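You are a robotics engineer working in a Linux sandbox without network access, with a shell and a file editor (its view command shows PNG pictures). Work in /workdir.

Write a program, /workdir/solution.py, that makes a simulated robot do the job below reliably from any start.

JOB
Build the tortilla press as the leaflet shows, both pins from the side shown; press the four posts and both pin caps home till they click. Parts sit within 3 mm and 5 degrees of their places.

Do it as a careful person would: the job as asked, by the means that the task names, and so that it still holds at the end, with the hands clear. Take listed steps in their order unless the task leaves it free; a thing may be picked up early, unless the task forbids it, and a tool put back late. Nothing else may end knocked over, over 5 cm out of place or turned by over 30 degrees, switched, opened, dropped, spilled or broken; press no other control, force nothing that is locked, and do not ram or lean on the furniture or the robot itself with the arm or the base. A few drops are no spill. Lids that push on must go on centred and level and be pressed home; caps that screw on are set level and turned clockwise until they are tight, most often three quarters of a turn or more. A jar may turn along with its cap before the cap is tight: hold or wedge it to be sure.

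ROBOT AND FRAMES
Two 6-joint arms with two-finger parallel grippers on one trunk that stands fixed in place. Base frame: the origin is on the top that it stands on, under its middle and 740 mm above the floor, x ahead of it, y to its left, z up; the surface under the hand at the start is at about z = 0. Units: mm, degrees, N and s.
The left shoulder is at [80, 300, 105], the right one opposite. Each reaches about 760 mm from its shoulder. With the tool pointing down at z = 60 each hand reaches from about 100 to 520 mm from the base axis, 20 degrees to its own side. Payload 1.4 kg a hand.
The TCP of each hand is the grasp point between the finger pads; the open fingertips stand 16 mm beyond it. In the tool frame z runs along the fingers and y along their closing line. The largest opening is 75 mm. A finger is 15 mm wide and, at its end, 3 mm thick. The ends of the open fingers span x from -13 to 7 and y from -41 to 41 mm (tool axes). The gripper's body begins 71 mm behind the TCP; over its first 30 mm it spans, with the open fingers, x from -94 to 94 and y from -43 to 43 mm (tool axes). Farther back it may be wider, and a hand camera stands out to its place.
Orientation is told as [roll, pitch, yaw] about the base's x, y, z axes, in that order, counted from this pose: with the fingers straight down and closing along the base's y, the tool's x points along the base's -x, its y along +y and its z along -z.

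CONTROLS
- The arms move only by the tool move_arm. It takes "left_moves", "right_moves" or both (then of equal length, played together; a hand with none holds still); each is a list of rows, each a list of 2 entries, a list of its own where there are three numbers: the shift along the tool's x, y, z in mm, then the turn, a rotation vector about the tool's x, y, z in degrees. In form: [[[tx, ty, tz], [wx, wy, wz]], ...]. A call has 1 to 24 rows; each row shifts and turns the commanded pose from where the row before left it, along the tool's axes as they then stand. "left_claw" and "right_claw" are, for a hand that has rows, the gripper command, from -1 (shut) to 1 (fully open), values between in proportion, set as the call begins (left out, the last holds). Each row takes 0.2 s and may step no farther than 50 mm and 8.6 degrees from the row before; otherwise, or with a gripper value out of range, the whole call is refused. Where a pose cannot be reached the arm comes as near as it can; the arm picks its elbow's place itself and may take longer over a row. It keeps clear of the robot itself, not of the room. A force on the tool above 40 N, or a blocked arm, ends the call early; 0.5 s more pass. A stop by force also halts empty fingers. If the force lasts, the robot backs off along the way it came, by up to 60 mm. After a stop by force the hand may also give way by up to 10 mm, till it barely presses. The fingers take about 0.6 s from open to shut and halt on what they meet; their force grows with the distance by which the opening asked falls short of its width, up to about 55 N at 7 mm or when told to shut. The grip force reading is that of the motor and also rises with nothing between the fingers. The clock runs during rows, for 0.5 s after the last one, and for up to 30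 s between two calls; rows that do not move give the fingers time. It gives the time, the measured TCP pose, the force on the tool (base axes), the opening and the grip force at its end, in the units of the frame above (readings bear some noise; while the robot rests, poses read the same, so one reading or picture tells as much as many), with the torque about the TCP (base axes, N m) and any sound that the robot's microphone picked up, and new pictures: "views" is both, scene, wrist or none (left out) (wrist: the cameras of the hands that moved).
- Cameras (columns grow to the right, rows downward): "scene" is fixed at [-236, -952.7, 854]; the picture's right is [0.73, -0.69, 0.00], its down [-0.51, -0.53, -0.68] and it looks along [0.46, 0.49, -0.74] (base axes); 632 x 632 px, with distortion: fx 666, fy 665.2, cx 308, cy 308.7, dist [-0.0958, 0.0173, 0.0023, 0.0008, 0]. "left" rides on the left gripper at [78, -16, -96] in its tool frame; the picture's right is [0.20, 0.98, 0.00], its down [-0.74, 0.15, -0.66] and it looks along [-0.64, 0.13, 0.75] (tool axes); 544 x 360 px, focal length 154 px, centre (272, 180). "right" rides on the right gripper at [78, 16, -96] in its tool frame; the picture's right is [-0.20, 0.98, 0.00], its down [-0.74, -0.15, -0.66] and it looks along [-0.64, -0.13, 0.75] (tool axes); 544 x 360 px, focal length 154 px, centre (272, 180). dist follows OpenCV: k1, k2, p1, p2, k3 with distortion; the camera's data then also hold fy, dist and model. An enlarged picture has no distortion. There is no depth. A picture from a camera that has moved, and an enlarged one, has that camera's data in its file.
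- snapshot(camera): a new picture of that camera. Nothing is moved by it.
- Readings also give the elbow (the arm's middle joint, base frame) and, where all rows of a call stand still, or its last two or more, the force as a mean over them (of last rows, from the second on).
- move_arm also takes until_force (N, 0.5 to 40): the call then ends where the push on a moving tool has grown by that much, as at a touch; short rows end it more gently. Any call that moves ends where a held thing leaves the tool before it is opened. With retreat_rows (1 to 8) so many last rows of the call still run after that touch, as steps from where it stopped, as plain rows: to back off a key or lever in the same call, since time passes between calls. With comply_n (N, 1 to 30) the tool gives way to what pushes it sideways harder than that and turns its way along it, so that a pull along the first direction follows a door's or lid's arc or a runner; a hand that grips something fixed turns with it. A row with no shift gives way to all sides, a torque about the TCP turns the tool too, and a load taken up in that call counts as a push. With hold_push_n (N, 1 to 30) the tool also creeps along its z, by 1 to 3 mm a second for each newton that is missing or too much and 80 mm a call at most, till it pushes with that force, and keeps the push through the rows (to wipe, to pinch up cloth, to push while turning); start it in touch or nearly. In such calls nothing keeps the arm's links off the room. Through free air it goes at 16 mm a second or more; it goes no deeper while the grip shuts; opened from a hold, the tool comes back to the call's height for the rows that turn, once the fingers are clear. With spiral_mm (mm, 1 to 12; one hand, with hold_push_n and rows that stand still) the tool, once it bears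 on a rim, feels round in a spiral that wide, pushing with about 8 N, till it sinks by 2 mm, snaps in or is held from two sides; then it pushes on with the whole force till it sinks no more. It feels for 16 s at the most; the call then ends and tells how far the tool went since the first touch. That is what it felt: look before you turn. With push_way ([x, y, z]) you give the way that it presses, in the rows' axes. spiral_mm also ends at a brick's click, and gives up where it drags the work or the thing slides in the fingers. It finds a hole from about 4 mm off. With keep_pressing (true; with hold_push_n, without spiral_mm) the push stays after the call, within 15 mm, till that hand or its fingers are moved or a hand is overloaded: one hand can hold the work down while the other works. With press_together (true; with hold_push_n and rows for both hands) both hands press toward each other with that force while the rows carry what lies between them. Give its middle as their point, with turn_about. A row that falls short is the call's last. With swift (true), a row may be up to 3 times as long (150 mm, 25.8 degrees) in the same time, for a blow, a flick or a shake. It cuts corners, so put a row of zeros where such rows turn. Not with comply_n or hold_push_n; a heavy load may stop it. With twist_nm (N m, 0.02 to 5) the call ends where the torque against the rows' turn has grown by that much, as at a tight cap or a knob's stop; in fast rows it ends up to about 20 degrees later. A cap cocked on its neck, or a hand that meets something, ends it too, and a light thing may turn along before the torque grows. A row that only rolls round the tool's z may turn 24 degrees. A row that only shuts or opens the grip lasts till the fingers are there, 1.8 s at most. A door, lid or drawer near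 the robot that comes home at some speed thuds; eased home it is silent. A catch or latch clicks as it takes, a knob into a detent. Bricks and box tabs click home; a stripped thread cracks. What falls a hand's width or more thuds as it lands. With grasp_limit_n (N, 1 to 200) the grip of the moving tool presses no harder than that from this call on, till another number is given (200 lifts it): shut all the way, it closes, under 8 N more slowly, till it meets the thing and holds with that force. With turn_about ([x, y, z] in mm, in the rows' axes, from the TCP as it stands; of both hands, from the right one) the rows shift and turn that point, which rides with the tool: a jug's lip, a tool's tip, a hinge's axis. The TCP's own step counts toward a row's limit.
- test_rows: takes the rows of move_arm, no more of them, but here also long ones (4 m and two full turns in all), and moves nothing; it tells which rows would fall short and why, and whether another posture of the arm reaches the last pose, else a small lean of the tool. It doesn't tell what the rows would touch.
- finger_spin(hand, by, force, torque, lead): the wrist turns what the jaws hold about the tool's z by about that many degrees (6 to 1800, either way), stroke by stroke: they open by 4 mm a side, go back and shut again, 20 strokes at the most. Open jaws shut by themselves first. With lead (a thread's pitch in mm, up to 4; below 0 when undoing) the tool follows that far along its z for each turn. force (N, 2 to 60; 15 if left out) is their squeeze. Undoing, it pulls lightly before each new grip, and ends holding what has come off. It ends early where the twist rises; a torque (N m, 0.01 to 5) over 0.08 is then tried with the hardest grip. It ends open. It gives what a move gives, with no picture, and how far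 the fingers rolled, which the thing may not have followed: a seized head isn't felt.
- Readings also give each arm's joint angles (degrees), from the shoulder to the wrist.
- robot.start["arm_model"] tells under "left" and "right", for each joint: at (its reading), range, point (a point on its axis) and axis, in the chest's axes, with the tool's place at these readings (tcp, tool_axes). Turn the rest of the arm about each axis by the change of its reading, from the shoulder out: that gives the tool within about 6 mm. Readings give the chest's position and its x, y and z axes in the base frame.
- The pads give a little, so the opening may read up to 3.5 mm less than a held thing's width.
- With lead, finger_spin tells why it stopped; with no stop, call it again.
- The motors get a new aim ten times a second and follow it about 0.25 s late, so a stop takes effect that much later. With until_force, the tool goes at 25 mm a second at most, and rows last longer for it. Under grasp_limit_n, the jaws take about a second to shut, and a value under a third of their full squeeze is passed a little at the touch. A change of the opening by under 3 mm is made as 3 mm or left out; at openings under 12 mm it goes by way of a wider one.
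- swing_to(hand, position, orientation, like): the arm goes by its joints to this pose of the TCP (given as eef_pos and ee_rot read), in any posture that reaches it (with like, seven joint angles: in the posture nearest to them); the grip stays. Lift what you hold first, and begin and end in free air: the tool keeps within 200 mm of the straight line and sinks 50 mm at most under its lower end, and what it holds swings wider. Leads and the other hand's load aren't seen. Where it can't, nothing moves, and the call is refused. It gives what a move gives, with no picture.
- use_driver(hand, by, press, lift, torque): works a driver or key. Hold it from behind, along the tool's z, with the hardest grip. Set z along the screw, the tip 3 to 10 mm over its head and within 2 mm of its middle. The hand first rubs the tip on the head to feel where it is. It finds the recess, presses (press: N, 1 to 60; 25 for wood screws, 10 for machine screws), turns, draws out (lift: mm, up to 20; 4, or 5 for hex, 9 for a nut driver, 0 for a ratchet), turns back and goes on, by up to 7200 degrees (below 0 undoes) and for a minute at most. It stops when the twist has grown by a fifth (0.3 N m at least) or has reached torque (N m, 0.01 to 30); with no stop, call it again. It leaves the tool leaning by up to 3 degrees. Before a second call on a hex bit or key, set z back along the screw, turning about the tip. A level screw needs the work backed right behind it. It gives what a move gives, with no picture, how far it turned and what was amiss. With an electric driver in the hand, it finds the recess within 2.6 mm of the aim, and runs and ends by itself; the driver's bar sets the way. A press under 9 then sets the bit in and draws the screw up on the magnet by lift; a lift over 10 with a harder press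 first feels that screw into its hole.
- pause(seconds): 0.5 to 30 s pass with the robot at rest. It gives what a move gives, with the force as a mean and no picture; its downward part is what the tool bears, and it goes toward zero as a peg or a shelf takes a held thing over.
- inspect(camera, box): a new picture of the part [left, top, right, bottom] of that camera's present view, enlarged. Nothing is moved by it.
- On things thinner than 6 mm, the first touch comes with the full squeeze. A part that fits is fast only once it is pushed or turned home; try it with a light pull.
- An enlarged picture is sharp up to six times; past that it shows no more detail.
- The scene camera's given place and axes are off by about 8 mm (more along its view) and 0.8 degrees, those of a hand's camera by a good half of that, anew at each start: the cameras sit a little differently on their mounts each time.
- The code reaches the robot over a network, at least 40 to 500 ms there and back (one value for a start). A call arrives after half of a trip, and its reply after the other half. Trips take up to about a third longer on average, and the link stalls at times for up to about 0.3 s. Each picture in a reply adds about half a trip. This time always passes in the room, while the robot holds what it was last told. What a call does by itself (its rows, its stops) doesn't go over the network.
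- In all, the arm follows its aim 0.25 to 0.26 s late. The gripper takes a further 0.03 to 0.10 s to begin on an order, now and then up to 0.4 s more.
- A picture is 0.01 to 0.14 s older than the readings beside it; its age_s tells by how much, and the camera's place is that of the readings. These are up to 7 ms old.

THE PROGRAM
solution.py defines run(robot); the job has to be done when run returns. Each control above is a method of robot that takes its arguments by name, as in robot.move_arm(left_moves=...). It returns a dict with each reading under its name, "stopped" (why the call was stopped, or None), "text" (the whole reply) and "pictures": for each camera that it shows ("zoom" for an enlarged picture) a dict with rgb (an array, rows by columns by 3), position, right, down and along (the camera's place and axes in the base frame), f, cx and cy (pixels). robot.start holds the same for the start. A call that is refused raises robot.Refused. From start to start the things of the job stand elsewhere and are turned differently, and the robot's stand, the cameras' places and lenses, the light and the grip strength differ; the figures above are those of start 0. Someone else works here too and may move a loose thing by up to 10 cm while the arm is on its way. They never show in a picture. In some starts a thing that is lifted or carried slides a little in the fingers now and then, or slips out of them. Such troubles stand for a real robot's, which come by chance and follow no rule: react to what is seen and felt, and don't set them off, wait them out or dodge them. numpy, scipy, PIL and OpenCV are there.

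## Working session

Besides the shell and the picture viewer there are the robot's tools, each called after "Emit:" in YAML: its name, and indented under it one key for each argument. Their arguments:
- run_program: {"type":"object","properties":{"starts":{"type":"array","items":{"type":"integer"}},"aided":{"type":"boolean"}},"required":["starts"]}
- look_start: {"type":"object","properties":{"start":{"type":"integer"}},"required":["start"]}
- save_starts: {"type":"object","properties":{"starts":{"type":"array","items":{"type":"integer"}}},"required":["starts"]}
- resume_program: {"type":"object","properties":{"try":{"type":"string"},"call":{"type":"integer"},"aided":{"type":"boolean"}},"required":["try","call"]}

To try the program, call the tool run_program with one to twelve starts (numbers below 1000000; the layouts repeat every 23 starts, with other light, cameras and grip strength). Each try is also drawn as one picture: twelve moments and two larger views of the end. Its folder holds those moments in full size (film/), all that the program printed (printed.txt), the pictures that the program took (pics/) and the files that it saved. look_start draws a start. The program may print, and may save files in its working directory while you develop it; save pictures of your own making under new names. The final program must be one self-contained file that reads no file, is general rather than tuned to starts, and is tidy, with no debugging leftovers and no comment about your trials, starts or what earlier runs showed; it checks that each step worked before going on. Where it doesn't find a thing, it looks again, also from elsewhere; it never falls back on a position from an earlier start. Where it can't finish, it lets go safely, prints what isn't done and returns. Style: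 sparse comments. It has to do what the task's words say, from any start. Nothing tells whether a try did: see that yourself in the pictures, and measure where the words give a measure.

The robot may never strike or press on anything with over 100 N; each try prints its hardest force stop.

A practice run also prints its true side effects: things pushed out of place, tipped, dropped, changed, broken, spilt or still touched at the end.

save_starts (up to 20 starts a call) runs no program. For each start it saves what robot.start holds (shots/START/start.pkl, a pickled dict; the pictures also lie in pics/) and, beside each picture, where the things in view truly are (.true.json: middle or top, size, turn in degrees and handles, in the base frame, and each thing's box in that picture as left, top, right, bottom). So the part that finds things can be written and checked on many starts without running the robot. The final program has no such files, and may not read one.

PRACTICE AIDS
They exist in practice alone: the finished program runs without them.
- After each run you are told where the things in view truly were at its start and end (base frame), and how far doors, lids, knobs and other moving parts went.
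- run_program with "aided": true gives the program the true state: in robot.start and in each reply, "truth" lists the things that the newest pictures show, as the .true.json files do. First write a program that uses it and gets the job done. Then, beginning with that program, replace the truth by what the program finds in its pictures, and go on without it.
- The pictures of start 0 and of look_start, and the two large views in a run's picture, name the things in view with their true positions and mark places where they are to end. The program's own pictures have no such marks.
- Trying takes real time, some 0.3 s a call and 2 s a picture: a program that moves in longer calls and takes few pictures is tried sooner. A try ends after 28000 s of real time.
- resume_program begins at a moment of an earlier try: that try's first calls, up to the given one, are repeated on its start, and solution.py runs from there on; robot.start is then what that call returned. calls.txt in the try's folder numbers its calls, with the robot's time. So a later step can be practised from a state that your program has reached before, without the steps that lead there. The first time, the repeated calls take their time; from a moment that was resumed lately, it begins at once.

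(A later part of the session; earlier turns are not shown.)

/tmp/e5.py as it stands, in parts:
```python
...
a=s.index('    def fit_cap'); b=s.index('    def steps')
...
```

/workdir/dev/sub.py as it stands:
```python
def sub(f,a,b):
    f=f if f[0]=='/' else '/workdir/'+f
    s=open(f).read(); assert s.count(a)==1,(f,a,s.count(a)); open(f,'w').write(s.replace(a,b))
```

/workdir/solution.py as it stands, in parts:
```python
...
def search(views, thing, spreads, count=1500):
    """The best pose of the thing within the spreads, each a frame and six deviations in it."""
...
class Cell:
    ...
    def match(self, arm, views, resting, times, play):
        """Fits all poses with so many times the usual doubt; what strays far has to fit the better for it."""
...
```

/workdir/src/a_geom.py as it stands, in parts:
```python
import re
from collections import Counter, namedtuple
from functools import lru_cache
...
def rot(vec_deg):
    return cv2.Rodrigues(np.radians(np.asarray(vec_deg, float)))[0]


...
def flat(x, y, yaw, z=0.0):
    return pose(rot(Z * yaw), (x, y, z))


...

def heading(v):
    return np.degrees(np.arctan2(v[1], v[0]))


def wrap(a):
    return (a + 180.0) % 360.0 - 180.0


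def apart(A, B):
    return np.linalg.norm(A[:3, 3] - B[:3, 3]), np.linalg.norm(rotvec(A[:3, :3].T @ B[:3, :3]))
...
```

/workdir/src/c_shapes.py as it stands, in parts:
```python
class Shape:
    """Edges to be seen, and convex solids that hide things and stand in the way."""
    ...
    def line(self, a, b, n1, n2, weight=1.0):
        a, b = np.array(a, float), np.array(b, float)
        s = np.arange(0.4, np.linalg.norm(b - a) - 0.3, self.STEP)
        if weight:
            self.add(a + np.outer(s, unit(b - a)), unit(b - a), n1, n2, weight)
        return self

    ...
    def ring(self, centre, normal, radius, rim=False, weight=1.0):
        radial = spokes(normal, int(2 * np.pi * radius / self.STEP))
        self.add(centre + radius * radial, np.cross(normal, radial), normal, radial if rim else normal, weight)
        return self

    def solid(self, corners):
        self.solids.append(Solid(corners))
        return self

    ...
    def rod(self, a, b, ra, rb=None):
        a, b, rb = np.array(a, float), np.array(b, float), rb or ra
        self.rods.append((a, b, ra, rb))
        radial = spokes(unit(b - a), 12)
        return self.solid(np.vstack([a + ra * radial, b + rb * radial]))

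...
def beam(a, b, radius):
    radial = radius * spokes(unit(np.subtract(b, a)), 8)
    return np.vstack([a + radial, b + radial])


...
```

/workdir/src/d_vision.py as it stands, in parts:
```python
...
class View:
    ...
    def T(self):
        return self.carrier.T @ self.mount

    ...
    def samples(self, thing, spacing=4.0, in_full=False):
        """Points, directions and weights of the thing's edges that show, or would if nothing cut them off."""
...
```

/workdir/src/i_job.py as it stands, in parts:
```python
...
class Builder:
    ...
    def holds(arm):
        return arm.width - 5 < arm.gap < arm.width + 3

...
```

View /workdir/dev/o.jpg

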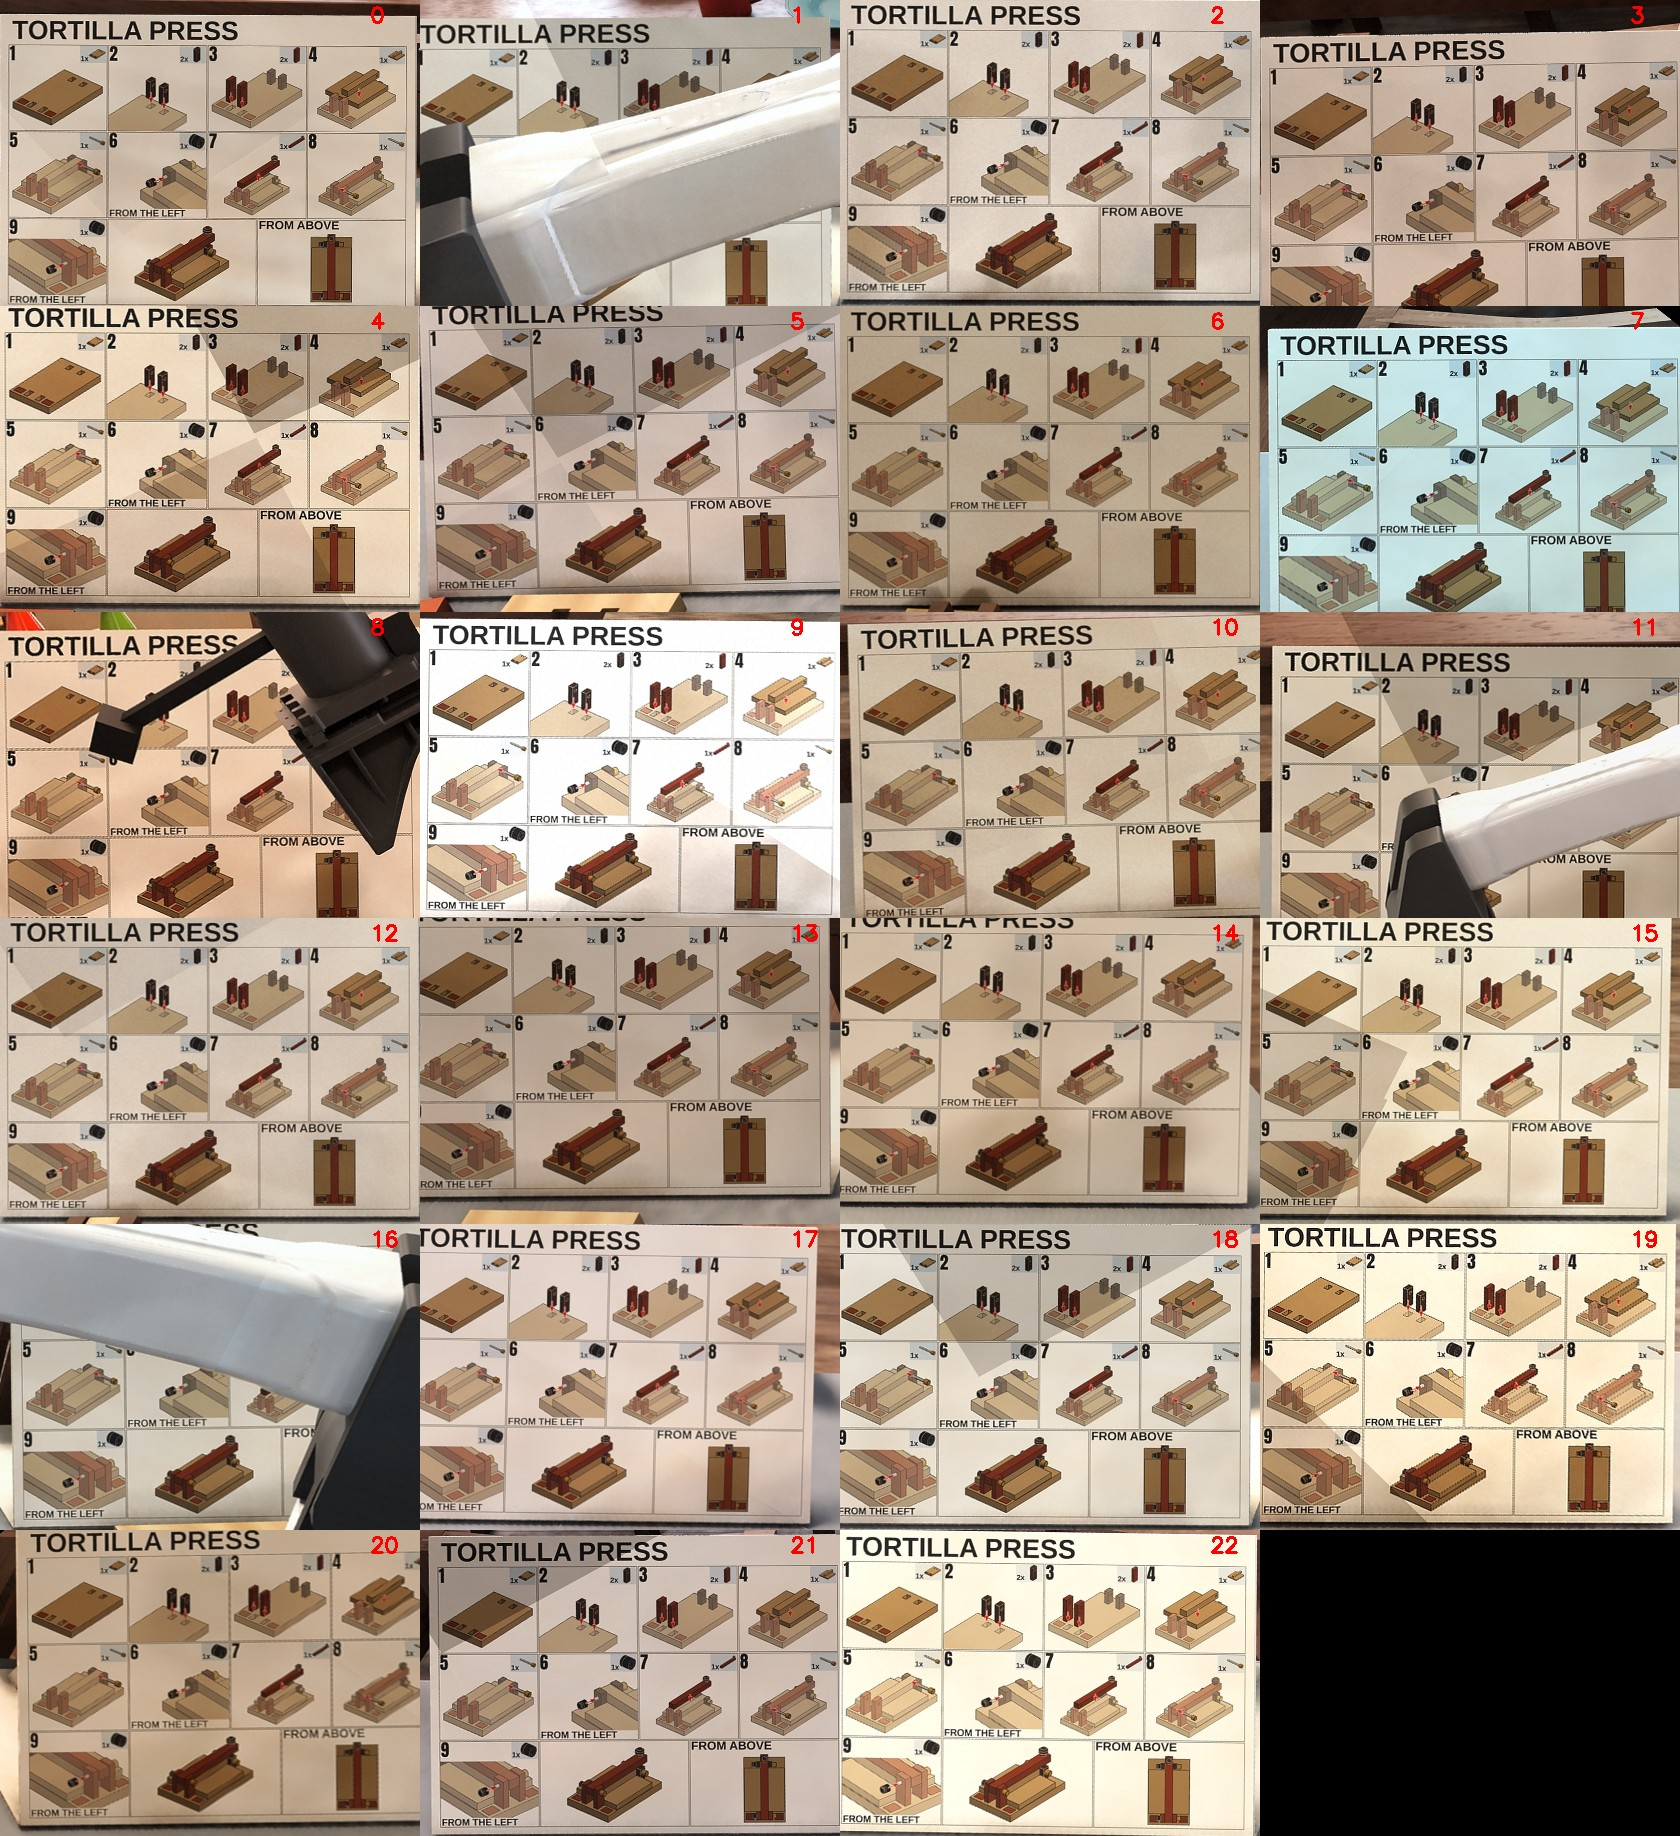

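```bash
cd /workdir; python3 -c "import black" 2>&1; python3 -c "import pyflakes" 2>&1; python3 -c "import pycodestyle" 2>&1; cat > dev/mk.py <<'E'
import glob, re, ast, collections
src = ''.join(open(f).read() for f in sorted(glob.glob('/workdir/src/*.py')))
out = ''.join(l for l in src.splitlines(True) if not re.match(r'\s*log\(', l))
tree = ast.parse(out)
assert not re.search(r'(?<![.\w])log\(', out)
uses = collections.Counter(n.id if isinstance(n, ast.Name) else n.attr for n in ast.walk(tree) if isinstance(n, (ast.Name, ast.Attribute)) and isinstance(n.ctx, ast.Load))
defs = {n.name for n in ast.walk(tree) if isinstance(n, (ast.FunctionDef, ast.ClassDef))}
defs |= {n.id if isinstance(n, ast.Name) else n.attr for n in ast.walk(tree) if isinstance(n, (ast.Name, ast.Attribute)) and isinstance(n.ctx, ast.Store)}
defs |= {a.arg for n in ast.walk(tree) if isinstance(n, ast.arguments) for a in n.args}
print('unused:', sorted(d for d in defs if not uses[d] and d not in ('_', '__init__', 'run')))
for f in [n for n in ast.walk(tree) if isinstance(n, ast.FunctionDef)]:
    loads = {n.id for n in ast.walk(f) if isinstance(n, ast.Name) and isinstance(n.ctx, ast.Load)}
    idle = {n.id for n in ast.walk(f) if isinstance(n, ast.Name) and isinstance(n.ctx, ast.Store)} | {a.arg for a in f.args.args}
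    if idle - loads - {'_', 'self'}: print(f.name, idle - loads - {'_', 'self'})
L = [len(l) for l in out.splitlines()]
print(len(L), 'lines;', {k: sum(n > k for n in L) for k in (100, 120, 130, 140, 150)})
open('/workdir/solution.py', 'w').write(out)
E
python3 dev/mk.py; grep -n "#" solution.py | head -20
```

```text
Traceback (most recent call last):
  File "<string>", line 1, in <module>
    import black
ModuleNotFoundError: No module named 'black'
Traceback (most recent call last):
  File "<string>", line 1, in <module>
    import pyflakes
ModuleNotFoundError: No module named 'pyflakes'
Traceback (most recent call last):
  File "<string>", line 1, in <module>
    import pycodestyle
ModuleNotFoundError: No module named 'pycodestyle'
unused: ['heading', 'wrap']
2423 lines; {100: 269, 120: 85, 130: 39, 140: 16, 150: 3}
238:# Every part has the axes that it has in the built press: x from the red marks to the hinge, z up.
549:    # Outlines may all look a little too wide or too narrow, which must not be taken for distance.
1237:# A spot is a dark place that tells a part's ends apart: its point, two lighter points beside it, and its normal.
1346:            # 1: the right colour, 0: hidden, -1: another colour
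1557:        # The wooden things are much alike, so the best sightings among them are taken first.
```

```bash
cd /workdir; python3 - <<'E'
exec(open('/workdir/dev/sub.py').read())
sub('src/a_geom.py','''def heading(v):
    return np.degrees(np.arctan2(v[1], v[0]))


def wrap(a):
    return (a + 180.0) % 360.0 - 180.0


''','')
sub('src/a_geom.py','import re\n','''"""Builds the tortilla press: posts, lid, pin, cap, lever, pin, cap.

Edge models of the parts are fitted to the pictures. The fits also correct the arms' readings, a planner
chooses hands, grasps and regrasps, and every step is checked by sight, grip or click, and repeated if need be.
Poses are 4 x 4 matrices; units are mm, degrees and N.
"""
import re
''')
E
awk 'length>125 {print FILENAME":"FNR": "$0}' src/*.py | grep -v " log(" | cut -c1-190
```

```text
src/b_kin.py:26:         radial, across, up = cos * T[..., 0, :3] + sin * T[..., 1, :3], cos * T[..., 1, :3] - sin * T[..., 0, :3], T[..., 2, :3]
src/c_shapes.py:159:     return s.rod(knob + 36 * Z, knob + 42 * Z, 14.4).ring(knob + 42 * Z, Z, 14.4, True).solid(beam(knob + 24 * Z, knob + 49 * Z, 8))
src/c_shapes.py:183:         s.solid(corners_of((x - 9, y + 15, 8), (x + 9, y + 21, 20))).solid(corners_of((x - 9, y + 80, 8), (x + 9, y + 88, 20)))
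src/c_shapes.py:194:     return Shape().rod(8 * Z, 64 * Z, 27).solid(beam(0 * Z, 8 * Z, 24)).rod(72 * Z, 81 * Z, 26).ring(81 * Z, Z, 25.5, True).ring(72 * Z, Z, 26).ring(6 * Z, Z, 26.5)
src/c_shapes.py:231:     for z, back, thick in ((16, -6.5, 3), (9, -13, 4), (1, -20, 5.3), (-11, -31, 7.2), (-22, -45, 12), (-33, -60, 16), (-45, -92, 22), (-58, -92, 24)):
src/d_vision.py:21:         self.grain = max(0.006, 2.2 * float(np.median(np.linalg.norm(self.slopes[0][::3, ::3] / light[::3, ::3] @ self.TONES, axis=2))))
src/d_vision.py:100:         gx, gy, light = (sum(cv2.remap(m, at, None, cv2.INTER_LINEAR, None, cv2.BORDER_REPLICATE) for at in lines) for m in (*self.slopes, self.light))
src/d_vision.py:145:     scatters = [np.median([np.linalg.norm(view.project(apply(T, P)) - view.project(apply(thing.T, P)), axis=1) for T in poses(U[:20])])
src/d_vision.py:149:         scores = [view.agreement(samples, poses(U), max(1.5, 0.5 * scale * scatter)) for (view, samples), scatter in zip(sights, scatters)]
src/d_vision.py:201:     """Moves the free things till their edges meet the pictures'; gives for each sight the share of its samples met, and their count."""
src/e_arm.py:52:         return errors[:6] + errors[13:] + np.concatenate([[0], errors[9:13] * [lever[0] - 3, lever[1] - 2, lever[2], sideways], [0]])
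src/e_arm.py:95:         return b[0], b[1], b[1] - 55 * (swing @ rot(Y * q[1:3].sum()))[:, 0], b[2], b[3] - 45 * (swing @ rot(Y * q[1:4].sum()))[:, 0]
src/e_arm.py:157:         levers = np.array([apply(self.chain.tool(q + d) - self.chain.tool(q - d), point) for d in np.eye(6)]) / np.radians(2000)
src/e_arm.py:208:         effort = [max(*np.divide(apart(A, B), (pace, 7.8)), np.abs(b - a).max() / 12) for A, B, a, b in zip(poses, poses[1:], dense, dense[1:])]
src/f_cell.py:83:         ends = {arm: (arm.aim, arm.chain.tool(np.clip(arm.loaded(T, point, force * way), *Chain.ENDS))) for arm, (T, point, way) in pushes.items()}
src/f_cell.py:85:         reply = self.move(**{arm.side + "_moves": arm.rows_to([between(*pair, s) for s in shares]) for arm, pair in ends.items()})
src/f_cell.py:106:         self.clicks += any("heard" in line and ("snap" in line or "click" in line) for line in reply["text"].lower().splitlines())
src/f_cell.py:139:         lo, hi = (np.clip(p["f"] * v + (p["cx"], p["cy"]), 0, size) for v in ((xy - margin / depth).min(0), (xy + margin / depth).max(0)))
src/f_cell.py:162:             cv2.warpAffine(np.ascontiguousarray(t["rgb"]), warp, rgb.shape[1::-1], rgb, cv2.INTER_LINEAR, cv2.BORDER_TRANSPARENT)
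src/f_cell.py:169:         spreads = [(shift(*thing.middle()), np.hypot(thing.doubt, (4, 4, 3, 0.4, 0.4, 0.7)))] + ([(eye.hand.T, eye.spread())] if eye else [])
src/f_cell.py:175:         """Refines the pose of a hand, of resting things, which lie on the first of them, and, given play, of what it holds."""
src/f_cell.py:292:             Q = np.vstack([np.linspace(a, b, 2 + int(np.abs((b - a) * (1, 1, 1, 0.5, 0.5, 0.4)).max() / 2.5))[1:] for a, b in zip(path, path[1:])])
src/f_cell.py:348:             choices = [np.array([swing * arm.sign, *bends, 0, 0.0]) for swing in range(55, 131, 15) for bends in ((-18, 105, 70), (0, 88, 69))]
src/f_cell.py:352:         """Brings one of the hands' cameras to look at a point, as nearly as it can in one of the ways; it may have to show a thing's points."""
src/g_find.py:14: Kind = namedtuple("Kind", "shape count colour fill enough rests flip spots contrast", defaults=(0.75, 0.8, UPRIGHT, None, (), 0.2))
src/g_find.py:23:     return Kind(post_shape(width, height), 2, colour, rests=ON_ANY_FACE, flip=about(height / 2 * Z, 180 * Y), spots=holes(0, 8, height - 15))
src/g_find.py:34:     "lever": Kind(lever_shape(), 1, "red", enough=0.74, rests=(np.eye(3), rot(90 * X), rot(-90 * X)), flip=about(10.5 * X, 180 * Z),
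src/g_find.py:41:     "cap": Kind(cap_shape(), 2, "black", rests=(np.eye(3), rot(90 * X), rot(-90 * X)), flip=HALF_TURN, spots=holes(0, 9, 0)[:1]),
src/g_find.py:109:         """The likeliest poses from a search over all places, turns and ways to rest; near where it fell it may lean on things."""
src/g_find.py:119:             rests, keep = [*rests, *(rot(angle * axis) @ R for R in rests[:2] for axis in (X, Y) for angle in (-38, -18, 18, 38))], 4
src/g_find.py:138:                         places = places[self.at(ground, view.project(places[:, None] + apply(flat(0, 0, yaw), halo))).mean(1) > 0.6]
src/g_find.py:144:             return np.linalg.norm(apply(T - U, core.mean(0))) < size / 3 and (abs(cos) if name in SMALL else min(cos, T[:3, 2] @ U[:3, 2])) > 0.9
src/g_find.py:206:         """Refines a guess, and the same one turned end for end unless a pose before tells; with lean it need not lie flat."""
src/g_find.py:236:             doubtful = [s.thing.T for s in sorted(out, key=lambda s: -s.score) if s.score > 0.4 and s.seen > 0.6 and (fallen or s.score < enough)][:2]
src/g_find.py:300:         part.doubt = np.array([5, 5, 0.3, 0.5, 0.5, 2.5] if lies_flat else [1.5, 1.5, 0.3, 0.3, 0.3, 0.8] if found.parent else [5, 5, 4, 4, 4, 4])
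src/g_find.py:369:         self.hints = sorted([(w, t) for w, t in self.hints if t.name in names and (t in urgent or not self.clashes(t))], key=lambda h: h[0])
src/g_find.py:379:         places = [t.middle() for t in urgent if t.T is not None] or [t.middle() for t in cell.things if t.name in PARTS] or [(300, 0, 0)]
src/g_find.py:381:         interest = self.unseen * (np.exp(-(near / 170) ** 2) + 0.15 * bool(urgent)) * (self.reach(self.grid) < 620) * (self.grid[:, 0] > 0)
src/g_find.py:394:             choice = (cell.named("base")[0].middle(), 330, [-Z]) if fresh else self.next_target(needed | self.mislaid, thorough)
src/h_plan.py:52:     out = [grasp((0, -2.5, 2.2), flip * X, rot(X * tilt) @ -Z, 18, spare=11) for flip in (-1, 1) for tilt in range(-55, 56, 5)]
src/h_plan.py:124:         return np.where((low < 6) | (tilt_of(tools) > 68), np.inf, cost + (station.price(arm, tools) if station.price else 0))
src/h_plan.py:138:         company = [other.balls(other.true_pose(q, other.errors), 40, q) for q in (self.cell.rests[other], *station.helper[:1])]
src/h_plan.py:180:                 return [Transfer(self.cell.arms[k // n], self.grasps[k % n], self.chosen(a, k), self.chosen(b, k)) for a, k, b in steps]
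src/i_job.py:151:         P = np.vstack([part.shape.corners(), part.shape.edges[::25, :3]]) @ poses[:, :3, :3].transpose(0, 2, 1) + poses[:, None, :3, 3]
src/i_job.py:162:         standing = [flat(x, y, yaw, DECK) for x, y in ((-25, -55), (-25, 0), (-25, 55), (25, -55), (25, 55)) for yaw in range(0, 180, 20)]
src/i_job.py:172:         grid = grid[((grid[:, :2] @ known[:, :2].T + known[:, 2]).max(1) < -40) & (np.linalg.norm(grid - part.T[:3, 3], axis=1) < 260)]
src/i_job.py:207:                     choices.append((free.mean() / 6 + min(room, 1.5) - length / 100 - abs(aside) / 10, arm, inv(part.T) @ tools[[0, -1]]))
src/i_job.py:220:         turn, near = self.awkward[part] % 3, [t for t in self.cell.things if np.linalg.norm(t.middle() - part.middle()) < 120]
src/i_job.py:308:             return shift(0, aside * side, 27 + height) @ bar.seat @ about(edge(side), bar.pitch * Y) @ about(edge(side), roll * side * X)
src/i_job.py:338:                 arm.trace([tool(extra @ T) for T in (dipped, poised(-4, -4.5), poised(-3.5, -5.5, 0), poised(-1, -14, 0))], 4)
src/i_job.py:384:             goal = Station([base.T @ bar.seat], [(0, 0, 40), base.T[:3, :3] @ bar.hover], price=lambda arm, tools: (tilt_of(tools) / 30) ** 2)
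src/i_job.py:385:             step = self.fetch(part, fitting(part.shape, bar_grasps(*bar.hold)), self.table_stations, goal, 0 if inside else 38)
src/i_job.py:422:             fits = (arm.sign * out[1] > 0) & ((sight == 0) | (np.abs(tools[..., :3, 1] @ out) < 0.5)) & (alone | (beyond < -2))
src/i_job.py:463:         """Moves the pin along the line it is on till it stands so far out; true if it does. Where it sticks, it is lined up anew and wiggled."""
src/i_job.py:501:         step = self.fetch(pin, pin_grasps(), self.round_stations, self.axle_station(shift(0, -16) @ seat, -1, 70, alone=True), 0 if started else 38)
src/i_job.py:555:             if cell.press({arm: (at(0), apply(base.T @ seat, 0 * Y), -way), backer: (backing_at(0), apply(base.T @ home, -8 * Y), way)}):
src/i_job.py:591:         out += [(f"the {label} {name}", self.fit_post, (name, side)) for name in POSTS for label, side in (("left", 1), ("right", -1))]
```

```bash
cd /workdir; mkdir -p dev/src_047 && cp src/*.py dev/src_047/ && cat > dev/wrap.py <<'E'
import ast, io, re, tokenize, glob
LIM = 120
def split(line):
    toks = []
    try:
        for t in tokenize.generate_tokens(io.StringIO(line.strip() + '\n').readline): toks.append(t)
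    except (tokenize.TokenError, IndentationError): pass
    ind = len(line) - len(line.lstrip()); stack = []; best = None
    for i, t in enumerate(toks):
        col = t.start[1] + ind
        if stack and i and col <= LIM and toks[i - 1].end[1] < t.start[1]:
            kind = {'for': 0, 'if': 1, 'else': 2, 'or': 2, 'and': 2.2, '+': 3, '&': 3, '-': 3.2, '@': 4, '*': 4}.get(t.string)
            if toks[i - 1].string == ',' and t.type != tokenize.NEWLINE: kind = 1.5
            if t.string in '+-*' and toks[i - 1].string != ',' and toks[i + 1].start[1] == t.end[1]: kind = None
            tail = line[col:].rstrip()
            if kind is not None and stack[-1][1] + len(tail) <= LIM and len(tail) > 6 and not stack[-1][2] and col - stack[-1][1] > 12:
                score = len(stack) * 3 + kind - col / 200 + (kind == 0 and stack[-1][3]) * 0.4 + (kind == 1.5 and stack[-1][3]) * 9
                if best is None or score < best[0]: best = (score, col, stack[-1][1])
        if t.string == 'for' and stack: stack[-1][3] = True
        if t.type == tokenize.OP and t.string in '([{': stack.append([t.string, col + 1, False, False])
        elif t.type == tokenize.OP and t.string in ')]}' and stack: stack.pop()
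    if best: return line[:best[1]].rstrip() + '\n' + ' ' * best[2] + line[best[1]:]
for f in sorted(glob.glob('/workdir/src/*.py')):
    s = open(f).read(); out = ''
    for n, l in enumerate(s.splitlines(True), 1):
        if len(l) > LIM + 1 and not re.match(r'\s*log\(', l):
            w = split(l)
            if w: l = w
            else: print(f[13:], n, l.rstrip())
        out += l
    assert ast.dump(ast.parse(s)) == ast.dump(ast.parse(out)), f
    open(f, 'w').write(out)
E
python3 dev/wrap.py
```

```text
b_kin.py 26         radial, across, up = cos * T[..., 0, :3] + sin * T[..., 1, :3], cos * T[..., 1, :3] - sin * T[..., 0, :3], T[..., 2, :3]
c_shapes.py 194     return Shape().rod(8 * Z, 64 * Z, 27).solid(beam(0 * Z, 8 * Z, 24)).rod(72 * Z, 81 * Z, 26).ring(81 * Z, Z, 25.5, True).ring(72 * Z, Z, 26).ring(6 * Z, Z, 26.5)
d_vision.py 201     """Moves the free things till their edges meet the pictures'; gives for each sight the share of its samples met, and their count."""
e_arm.py 95         return b[0], b[1], b[1] - 55 * (swing @ rot(Y * q[1:3].sum()))[:, 0], b[2], b[3] - 45 * (swing @ rot(Y * q[1:4].sum()))[:, 0]
e_arm.py 155         """The angles to ask of the soft joints so that they hold a pose while a point of the hand pushes with a force."""
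f_cell.py 175         """Refines the pose of a hand, of resting things, which lie on the first of them, and, given play, of what it holds."""
f_cell.py 352         """Brings one of the hands' cameras to look at a point, as nearly as it can in one of the ways; it may have to show a thing's points."""
g_find.py 109         """The likeliest poses from a search over all places, turns and ways to rest; near where it fell it may lean on things."""
g_find.py 185         return share * min(1, 0.3 + fill.sum() / max(len(fill), 1) / kind.fill) + 0.1 * dark, len(samples[0]) / whole, dark
g_find.py 206         """Refines a guess, and the same one turned end for end unless a pose before tells; with lean it need not lie flat."""
h_plan.py 148         """The price of a push: what is asked of the joints for it has to lie in their ranges and clear of the helper."""
i_job.py 463         """Moves the pin along the line it is on till it stands so far out; true if it does. Where it sticks, it is lined up anew and wiggled."""
```

```bash
cd /workdir; python3 - <<'E'
exec(open('/workdir/dev/sub.py').read())
sub('src/b_kin.py','''        radial, across, up = cos * T[..., 0, :3] + sin * T[..., 1, :3], cos * T[..., 1, :3] - sin * T[..., 0, :3], T[..., 2, :3]
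''','''        ahead, left, up = (T[..., k, :3] for k in range(3))
        radial, across = cos * ahead + sin * left, cos * left - sin * ahead
''')
sub('src/c_shapes.py','''    return Shape().rod(8 * Z, 64 * Z, 27).solid(beam(0 * Z, 8 * Z, 24)).rod(72 * Z, 81 * Z, 26).ring(81 * Z, Z, 25.5, True).ring(72 * Z, Z, 26).ring(6 * Z, Z, 26.5)
''','''    s = Shape().rod(8 * Z, 64 * Z, 27).solid(beam(0 * Z, 8 * Z, 24)).rod(72 * Z, 81 * Z, 26)
    return s.ring(81 * Z, Z, 25.5, True).ring(72 * Z, Z, 26).ring(6 * Z, Z, 26.5)
''')
sub('src/d_vision.py',"""Moves the free things till their edges meet the pictures'; gives for each sight the share of its samples met, and their count.""","""Moves the free things till their edges meet the pictures'; gives each sight's share met and sample count.""")
sub('src/e_arm.py','''        return b[0], b[1], b[1] - 55 * (swing @ rot(Y * q[1:3].sum()))[:, 0], b[2], b[3] - 45 * (swing @ rot(Y * q[1:4].sum()))[:, 0]
''','''        fore, last = ((swing @ rot(Y * q[1:k].sum()))[:, 0] for k in (3, 4))
        return b[0], b[1], b[1] - 55 * fore, b[2], b[3] - 45 * last
''')
sub('src/e_arm.py','The angles to ask of the soft joints so that they hold a pose while a point of the hand pushes with a force.','The angles to ask of the soft joints to hold a pose while a point of the hand pushes with a force.')
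sub('src/f_cell.py','Refines the pose of a hand, of resting things, which lie on the first of them, and, given play, of what it holds.','Refines the poses of a hand, of resting things (tied to the first) and, given play, of what it holds.')
sub('src/f_cell.py',"Brings one of the hands' cameras to look at a point, as nearly as it can in one of the ways; it may have to show a thing's points.","Has a hand's camera look at a point in about one of the ways; it may have to show a thing's points.")
sub('src/g_find.py','The likeliest poses from a search over all places, turns and ways to rest; near where it fell it may lean on things.','The likeliest poses among all places, turns and ways to rest; near where it fell a part may lean.')
sub('src/g_find.py','''        return share * min(1, 0.3 + fill.sum() / max(len(fill), 1) / kind.fill) + 0.1 * dark, len(samples[0]) / whole, dark
''','''        score = share * min(1, 0.3 + fill.sum() / max(len(fill), 1) / kind.fill) + 0.1 * dark
        return score, len(samples[0]) / whole, dark
''')
sub('src/g_find.py','Refines a guess, and the same one turned end for end unless a pose before tells; with lean it need not lie flat.','Refines a guess, also end for end unless the pose before tells; with lean it need not lie flat.')
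sub('src/h_plan.py','The price of a push: what is asked of the joints for it has to lie in their ranges and clear of the helper.','The price of a push: the joint angles asked for have to lie in their ranges and clear of the helper.')
sub('src/i_job.py','Moves the pin along the line it is on till it stands so far out; true if it does. Where it sticks, it is lined up anew and wiggled.','Slides the pin till it stands so far out, lining it up and wiggling where it sticks; true if it does.')
E
python3 dev/mk.py; diff <(cat dev/src_047/*.py) <(cat src/*.py) | grep '^>' | cut -c3- | sed -n 1,175p
```

```text
unused: []
2498 lines; {100: 240, 120: 0, 130: 0, 140: 0, 150: 0}
        ahead, left, up = (T[..., k, :3] for k in range(3))
        radial, across = cos * ahead + sin * left, cos * left - sin * ahead
        steps += [n * (radial * np.sin(t) + Z * np.cos(t))
                  for n, t in ((self.upper, a), (self.fore, b), (self.link, c))]
    return s.rod(knob + 36 * Z, knob + 42 * Z, 14.4).ring(knob + 42 * Z, Z, 14.4,
                                                          True).solid(beam(knob + 24 * Z, knob + 49 * Z, 8))
        s.solid(corners_of((x - 9, y + 15, 8), (x + 9, y + 21, 20))).solid(corners_of((x - 9, y + 80, 8),
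                                                                                      (x + 9, y + 88, 20)))
    s = Shape().rod(8 * Z, 64 * Z, 27).solid(beam(0 * Z, 8 * Z, 24)).rod(72 * Z, 81 * Z, 26)
    return s.ring(81 * Z, Z, 25.5, True).ring(72 * Z, Z, 26).ring(6 * Z, Z, 26.5)
    s.line(m * (4, 0, 16), m * (-5.5, 0, 16), Z, -out, 2.0).line(m * (-5.5, 0, 16), m * (-34, 0.5, -20),
                                                                 unit(Z - X), -out)
    for z, back, thick in ((16, -6.5, 3), (9, -13, 4), (1, -20, 5.3), (-11, -31, 7.2), (-22, -45, 12), (-33, -60, 16),
                           (-45, -92, 22), (-58, -92, 24)):
        self.grain = max(0.006, 2.2 * float(np.median(np.linalg.norm(self.slopes[0][::3, ::3] / light[::3, ::3]
                                                                     @ self.TONES, axis=2))))
            edge = cv2.Canny(np.int16(size * np.cos(angle)), np.int16(size * np.sin(angle)), 35, 70,
                             L2gradient=True) > 0
        gx, gy, light = (sum(cv2.remap(m, at, None, cv2.INTER_LINEAR, None, cv2.BORDER_REPLICATE) for at in lines)
                         for m in (*self.slopes, self.light))
    scatters = [np.median([np.linalg.norm(view.project(apply(T, P)) - view.project(apply(thing.T, P)), axis=1)
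                           for T in poses(U[:20])])
        scores = [view.agreement(samples, poses(U), max(1.5, 0.5 * scale * scatter))
                  for (view, samples), scatter in zip(sights, scatters)]
    """Moves the free things till their edges meet the pictures'; gives each sight's share met and sample count."""
    sights = [(edge_rows(view, thing, s, 0.8)[2], *s)
              for view in views for s in [view.samples(thing)] if len(s[0]) >= 4]
        lever = np.cumsum((np.sin(np.radians(np.cumsum(q[1:4]) - [0, self.chain.bend, 0]))
                           * [2.6, 2.5, 1.3])[::-1])[::-1]
        return errors[:6] + errors[13:] + np.concatenate([[0], errors[9:13]
                                                          * [lever[0] - 3, lever[1] - 2, lever[2], sideways], [0]])
        fore, last = ((swing @ rot(Y * q[1:k].sum()))[:, 0] for k in (3, 4))
        return b[0], b[1], b[1] - 55 * fore, b[2], b[3] - 45 * last
        centres = np.vstack([apply(T, own[:, :3]), np.linspace(shoulder, elbow, 8)[1:], np.linspace(knee, wrist, 7),
                             motor])
        """The angles to ask of the soft joints to hold a pose while a point of the hand pushes with a force."""
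        levers = np.array([apply(self.chain.tool(q + d) - self.chain.tool(q - d), point)
                           for d in np.eye(6)]) / np.radians(2000)
        effort = [max(*np.divide(apart(A, B), (pace, 7.8)), np.abs(b - a).max() / 12)
                  for A, B, a, b in zip(poses, poses[1:], dense, dense[1:])]
        return self.send([self.chain.tool(q)
                          for q in np.column_stack([np.interp(at, length, j) for j in dense.T])], gap)
        self.keep_in_sight(grid[(np.linalg.norm(grid - eye + along * eye[2] / along[2], axis=1) < 400)
                                & (grid[:, 0] > 60)])
        ends = {arm: (arm.aim, arm.chain.tool(np.clip(arm.loaded(T, point, force * way), *Chain.ENDS)))
                for arm, (T, point, way) in pushes.items()}
        reply = self.move(**{arm.side + "_moves": arm.rows_to([between(*pair, s) for s in shares])
                             for arm, pair in ends.items()})
        self.clicks += any("heard" in line and ("snap" in line or "click" in line)
                           for line in reply["text"].lower().splitlines())
        lo, hi = (np.clip(p["f"] * v + (p["cx"], p["cy"]), 0, size)
                  for v in ((xy - margin / depth).min(0), (xy + margin / depth).max(0)))
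        middles = [np.clip(lo + (hi - lo) * (np.array(at) + 0.5) / counts, half, size - half)
                   for at in np.ndindex(*counts)]
            cv2.warpAffine(np.ascontiguousarray(t["rgb"]), warp, rgb.shape[1::-1], rgb, cv2.INTER_LINEAR,
                           cv2.BORDER_TRANSPARENT)
        spreads = [(shift(*thing.middle()),
                    np.hypot(thing.doubt, (4, 4, 3, 0.4, 0.4, 0.7)))] + ([(eye.hand.T, eye.spread())] if eye else [])
        """Refines the poses of a hand, of resting things (tied to the first) and, given play, of what it holds."""
            Q = np.vstack([np.linspace(a, b, 2 + int(np.abs((b - a) * (1, 1, 1, 0.5, 0.5, 0.4)).max() / 2.5))[1:]
                           for a, b in zip(path, path[1:])])
        height = max(range(0, 71, 10),
                     key=lambda h: min(self.freedom(arm, arm.rough_joints(backed(arm.hand.T, h)), 0), 1))
            choices = [np.array([swing * arm.sign, *bends, 0, 0.0])
                       for swing in range(55, 131, 15) for bends in ((-18, 105, 70), (0, 88, 69))]
        """Has a hand's camera look at a point in about one of the ways; it may have to show a thing's points."""
            cost = 6 * (1 - (poses[:, :3, :3] @ sight[:3, 2]
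                             @ np.transpose(ways)).max(1)) + np.abs(q - arm.q).max(1) / 400
Kind = namedtuple("Kind", "shape count colour fill enough rests flip spots contrast",
                  defaults=(0.75, 0.8, UPRIGHT, None, (), 0.2))
    return Kind(post_shape(width, height), 2, colour, rests=ON_ANY_FACE, flip=about(height / 2 * Z, 180 * Y),
                spots=holes(0, 8, height - 15))
    "lever": Kind(lever_shape(), 1, "red", enough=0.74, rests=(np.eye(3), rot(90 * X), rot(-90 * X)),
                  flip=about(10.5 * X, 180 * Z),
    "cap": Kind(cap_shape(), 2, "black", rests=(np.eye(3), rot(90 * X), rot(-90 * X)), flip=HALF_TURN,
                spots=holes(0, 9, 0)[:1]),
        """The likeliest poses among all places, turns and ways to rest; near where it fell a part may lean."""
            rests, keep = [*rests, *(rot(angle * axis) @ R
                                     for R in rests[:2] for axis in (X, Y) for angle in (-38, -18, 18, 38))], 4
                        places = places[self.at(ground, view.project(places[:, None]
                                                                     + apply(flat(0, 0, yaw), halo))).mean(1) > 0.6]
            return np.linalg.norm(apply(T - U, core.mean(0))) < size / 3 and (abs(cos) if name in SMALL
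                                                                              else min(cos, T[:3, 2] @ U[:3, 2])) > 0.9
        score = share * min(1, 0.3 + fill.sum() / max(len(fill), 1) / kind.fill) + 0.1 * dark
        return score, len(samples[0]) / whole, dark
        """Refines a guess, also end for end unless the pose before tells; with lean it need not lie flat."""
        out = [self.sight(name, shape, T, 0, before)
               for T in self.guesses(name, shape)] if holders or not places else []
            doubtful = [s.thing.T for s in sorted(out, key=lambda s: -s.score)
                        if s.score > 0.4 and s.seen > 0.6 and (fallen or s.score < enough)][:2]
                doubtful = [self.land(Part(name, shape, T))
                            for T in doubtful + self.guesses(name, shape, part.middle())]
        part.doubt = np.array([5, 5, 0.3, 0.5, 0.5, 2.5] if lies_flat else [1.5, 1.5, 0.3, 0.3, 0.3, 0.8]
                              if found.parent else [5, 5, 4, 4, 4, 4])
        self.hints = sorted([(w, t) for w, t in self.hints
                             if t.name in names and (t in urgent or not self.clashes(t))], key=lambda h: h[0])
        places = [t.middle() for t in urgent if t.T is not None] or [t.middle() for t in cell.things
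                                                                     if t.name in PARTS] or [(300, 0, 0)]
        interest = self.unseen * (np.exp(-(near / 170) ** 2)
                                  + 0.15 * bool(urgent)) * (self.reach(self.grid) < 620) * (self.grid[:, 0] > 0)
        interest = cv2.GaussianBlur(interest.reshape(len(np.unique(self.grid[:, 1])), -1), (0, 0),
                                    70 / self.STEP).ravel()
            choice = (cell.named("base")[0].middle(), 330, [-Z]) if fresh else self.next_target(needed | self.mislaid,
                                                                                                thorough)
    return Grasp(pose(np.column_stack([np.cross(y, z), y, z]), point) @ inv(Cell.PAD), width,
                 min(width + spare, 75), cost)
    out = [grasp((0, -2.5, 2.2), flip * X, rot(X * tilt) @ -Z, 18, spare=11)
           for flip in (-1, 1) for tilt in range(-55, 56, 5)]
        return Grasp(pose(rot(X * lean) @ rot(Z * yaw) @ DOWN, (0, -8, height)) @ shift(*np.negative(touch)), 0,
                     0, cost)
        return np.where((low < 6) | (tilt_of(tools) > 68), np.inf,
                        cost + (station.price(arm, tools) if station.price else 0))
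        company = [other.balls(other.true_pose(q, other.errors), 40, q)
                   for q in (self.cell.rests[other], *station.helper[:1])]
        """The price of a push: the joint angles asked for have to lie in their ranges and clear of the helper."""
                return [Transfer(self.cell.arms[k // n], self.grasps[k % n], self.chosen(a, k), self.chosen(b, k))
                        for a, k, b in steps]
        P = np.vstack([part.shape.corners(),
                       part.shape.edges[::25, :3]]) @ poses[:, :3, :3].transpose(0, 2, 1) + poses[:, None, :3, 3]
        standing = [flat(x, y, yaw, DECK)
                    for x, y in ((-25, -55), (-25, 0), (-25, 55), (25, -55), (25, 55)) for yaw in range(0, 180, 20)]
        grid = grid[((grid[:, :2] @ known[:, :2].T + known[:, 2]).max(1) < -40)
                    & (np.linalg.norm(grid - part.T[:3, 3], axis=1) < 260)]
            poses = np.array([flat(x, y, yaw)
                              for x, y, _ in sorted(grid, key=lambda p: np.linalg.norm(p - part.T[:3, 3]))])
        poses = spun(part.T, SPINS
                     if abs(part.T[2, 1]) < 0.9 else range(0, 360, 20)) if part.name in ROUND else [part.T]
                    choices.append((free.mean() / 6 + min(room, 1.5) - length / 100 - abs(aside) / 10, arm,
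                                    inv(part.T) @ tools[[0, -1]]))
        turn, near = self.awkward[part] % 3, [t for t in self.cell.things
                                              if np.linalg.norm(t.middle() - part.middle()) < 120]
            [base.T @ seat,
             base.T @ seat @ HALF_TURN], [(0, 0, 45)], price=lambda arm, tools: (tilt_of(tools) / 9) ** 2))
            return shift(0, aside * side,
                         27 + height) @ bar.seat @ about(edge(side), bar.pitch * Y) @ about(edge(side), roll * side * X)
                arm.trace([tool(extra @ T)
                           for T in (dipped, poised(-4, -4.5), poised(-3.5, -5.5, 0), poised(-1, -14, 0))], 4)
            if inside and (np.abs(self.crookedness(part)) < np.add((1.6 + (bar.x in self.pins), 2.6),
                                                                   0.4 * tries)).all():
            goal = Station([base.T @ bar.seat], [(0, 0, 40), base.T[:3, :3] @ bar.hover], price=lambda arm,
                           tools: (tilt_of(tools) / 30) ** 2)
            step = self.fetch(part, fitting(part.shape, bar_grasps(*bar.hold)), self.table_stations, goal, 0
                              if inside else 38)
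            poses = self.base.T @ np.array([flat(x, y, yaw, z + 8.9) @ rest
                                            for x, y in spots for yaw in range(0, 360, 30)])
            out += [Station(spun(T, SPINS), cost=1.0 * (z > 0), on=self.base)
                    for T in poses[self.leeway(part, poses) > 14]]
            fits = (arm.sign * out[1] > 0) & ((sight == 0) | (np.abs(tools[..., :3, 1]
                                                                     @ out) < 0.5)) & (alone | (beyond < -2))
        return Station(spun(T, range(-45, 46, 5)), [way * out, way * out + 35 * Z], -12 * out * (not alone),
                       price=price)
            if all(np.hypot(*self.miss(pin, seat, y * Y)[::2]) < most + 0.15 * tries
                   for y, most in ((84, 1.2), (0, 1.8))):
        """Slides the pin till it stands so far out, lining it up and wiggling where it sticks; true if it does."""
            return all(np.hypot(*self.miss(pin, seat, y * Y)[::2]) < 12
                       for y in (0, 84)) and self.miss(pin, seat)[1] > -66
        step = self.fetch(pin, pin_grasps(), self.round_stations,
                          self.axle_station(shift(0, -16) @ seat, -1, 70, alone=True), 0 if started else 38)
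            if cell.press({arm: (at(0), apply(base.T @ seat, 0 * Y), -way),
                           backer: (backing_at(0), apply(base.T @ home, -8 * Y), way)}):
        out += [(f"the {label} {name}", self.fit_post, (name, side))
                for name in POSTS for label, side in (("left", 1), ("right", -1))]
```

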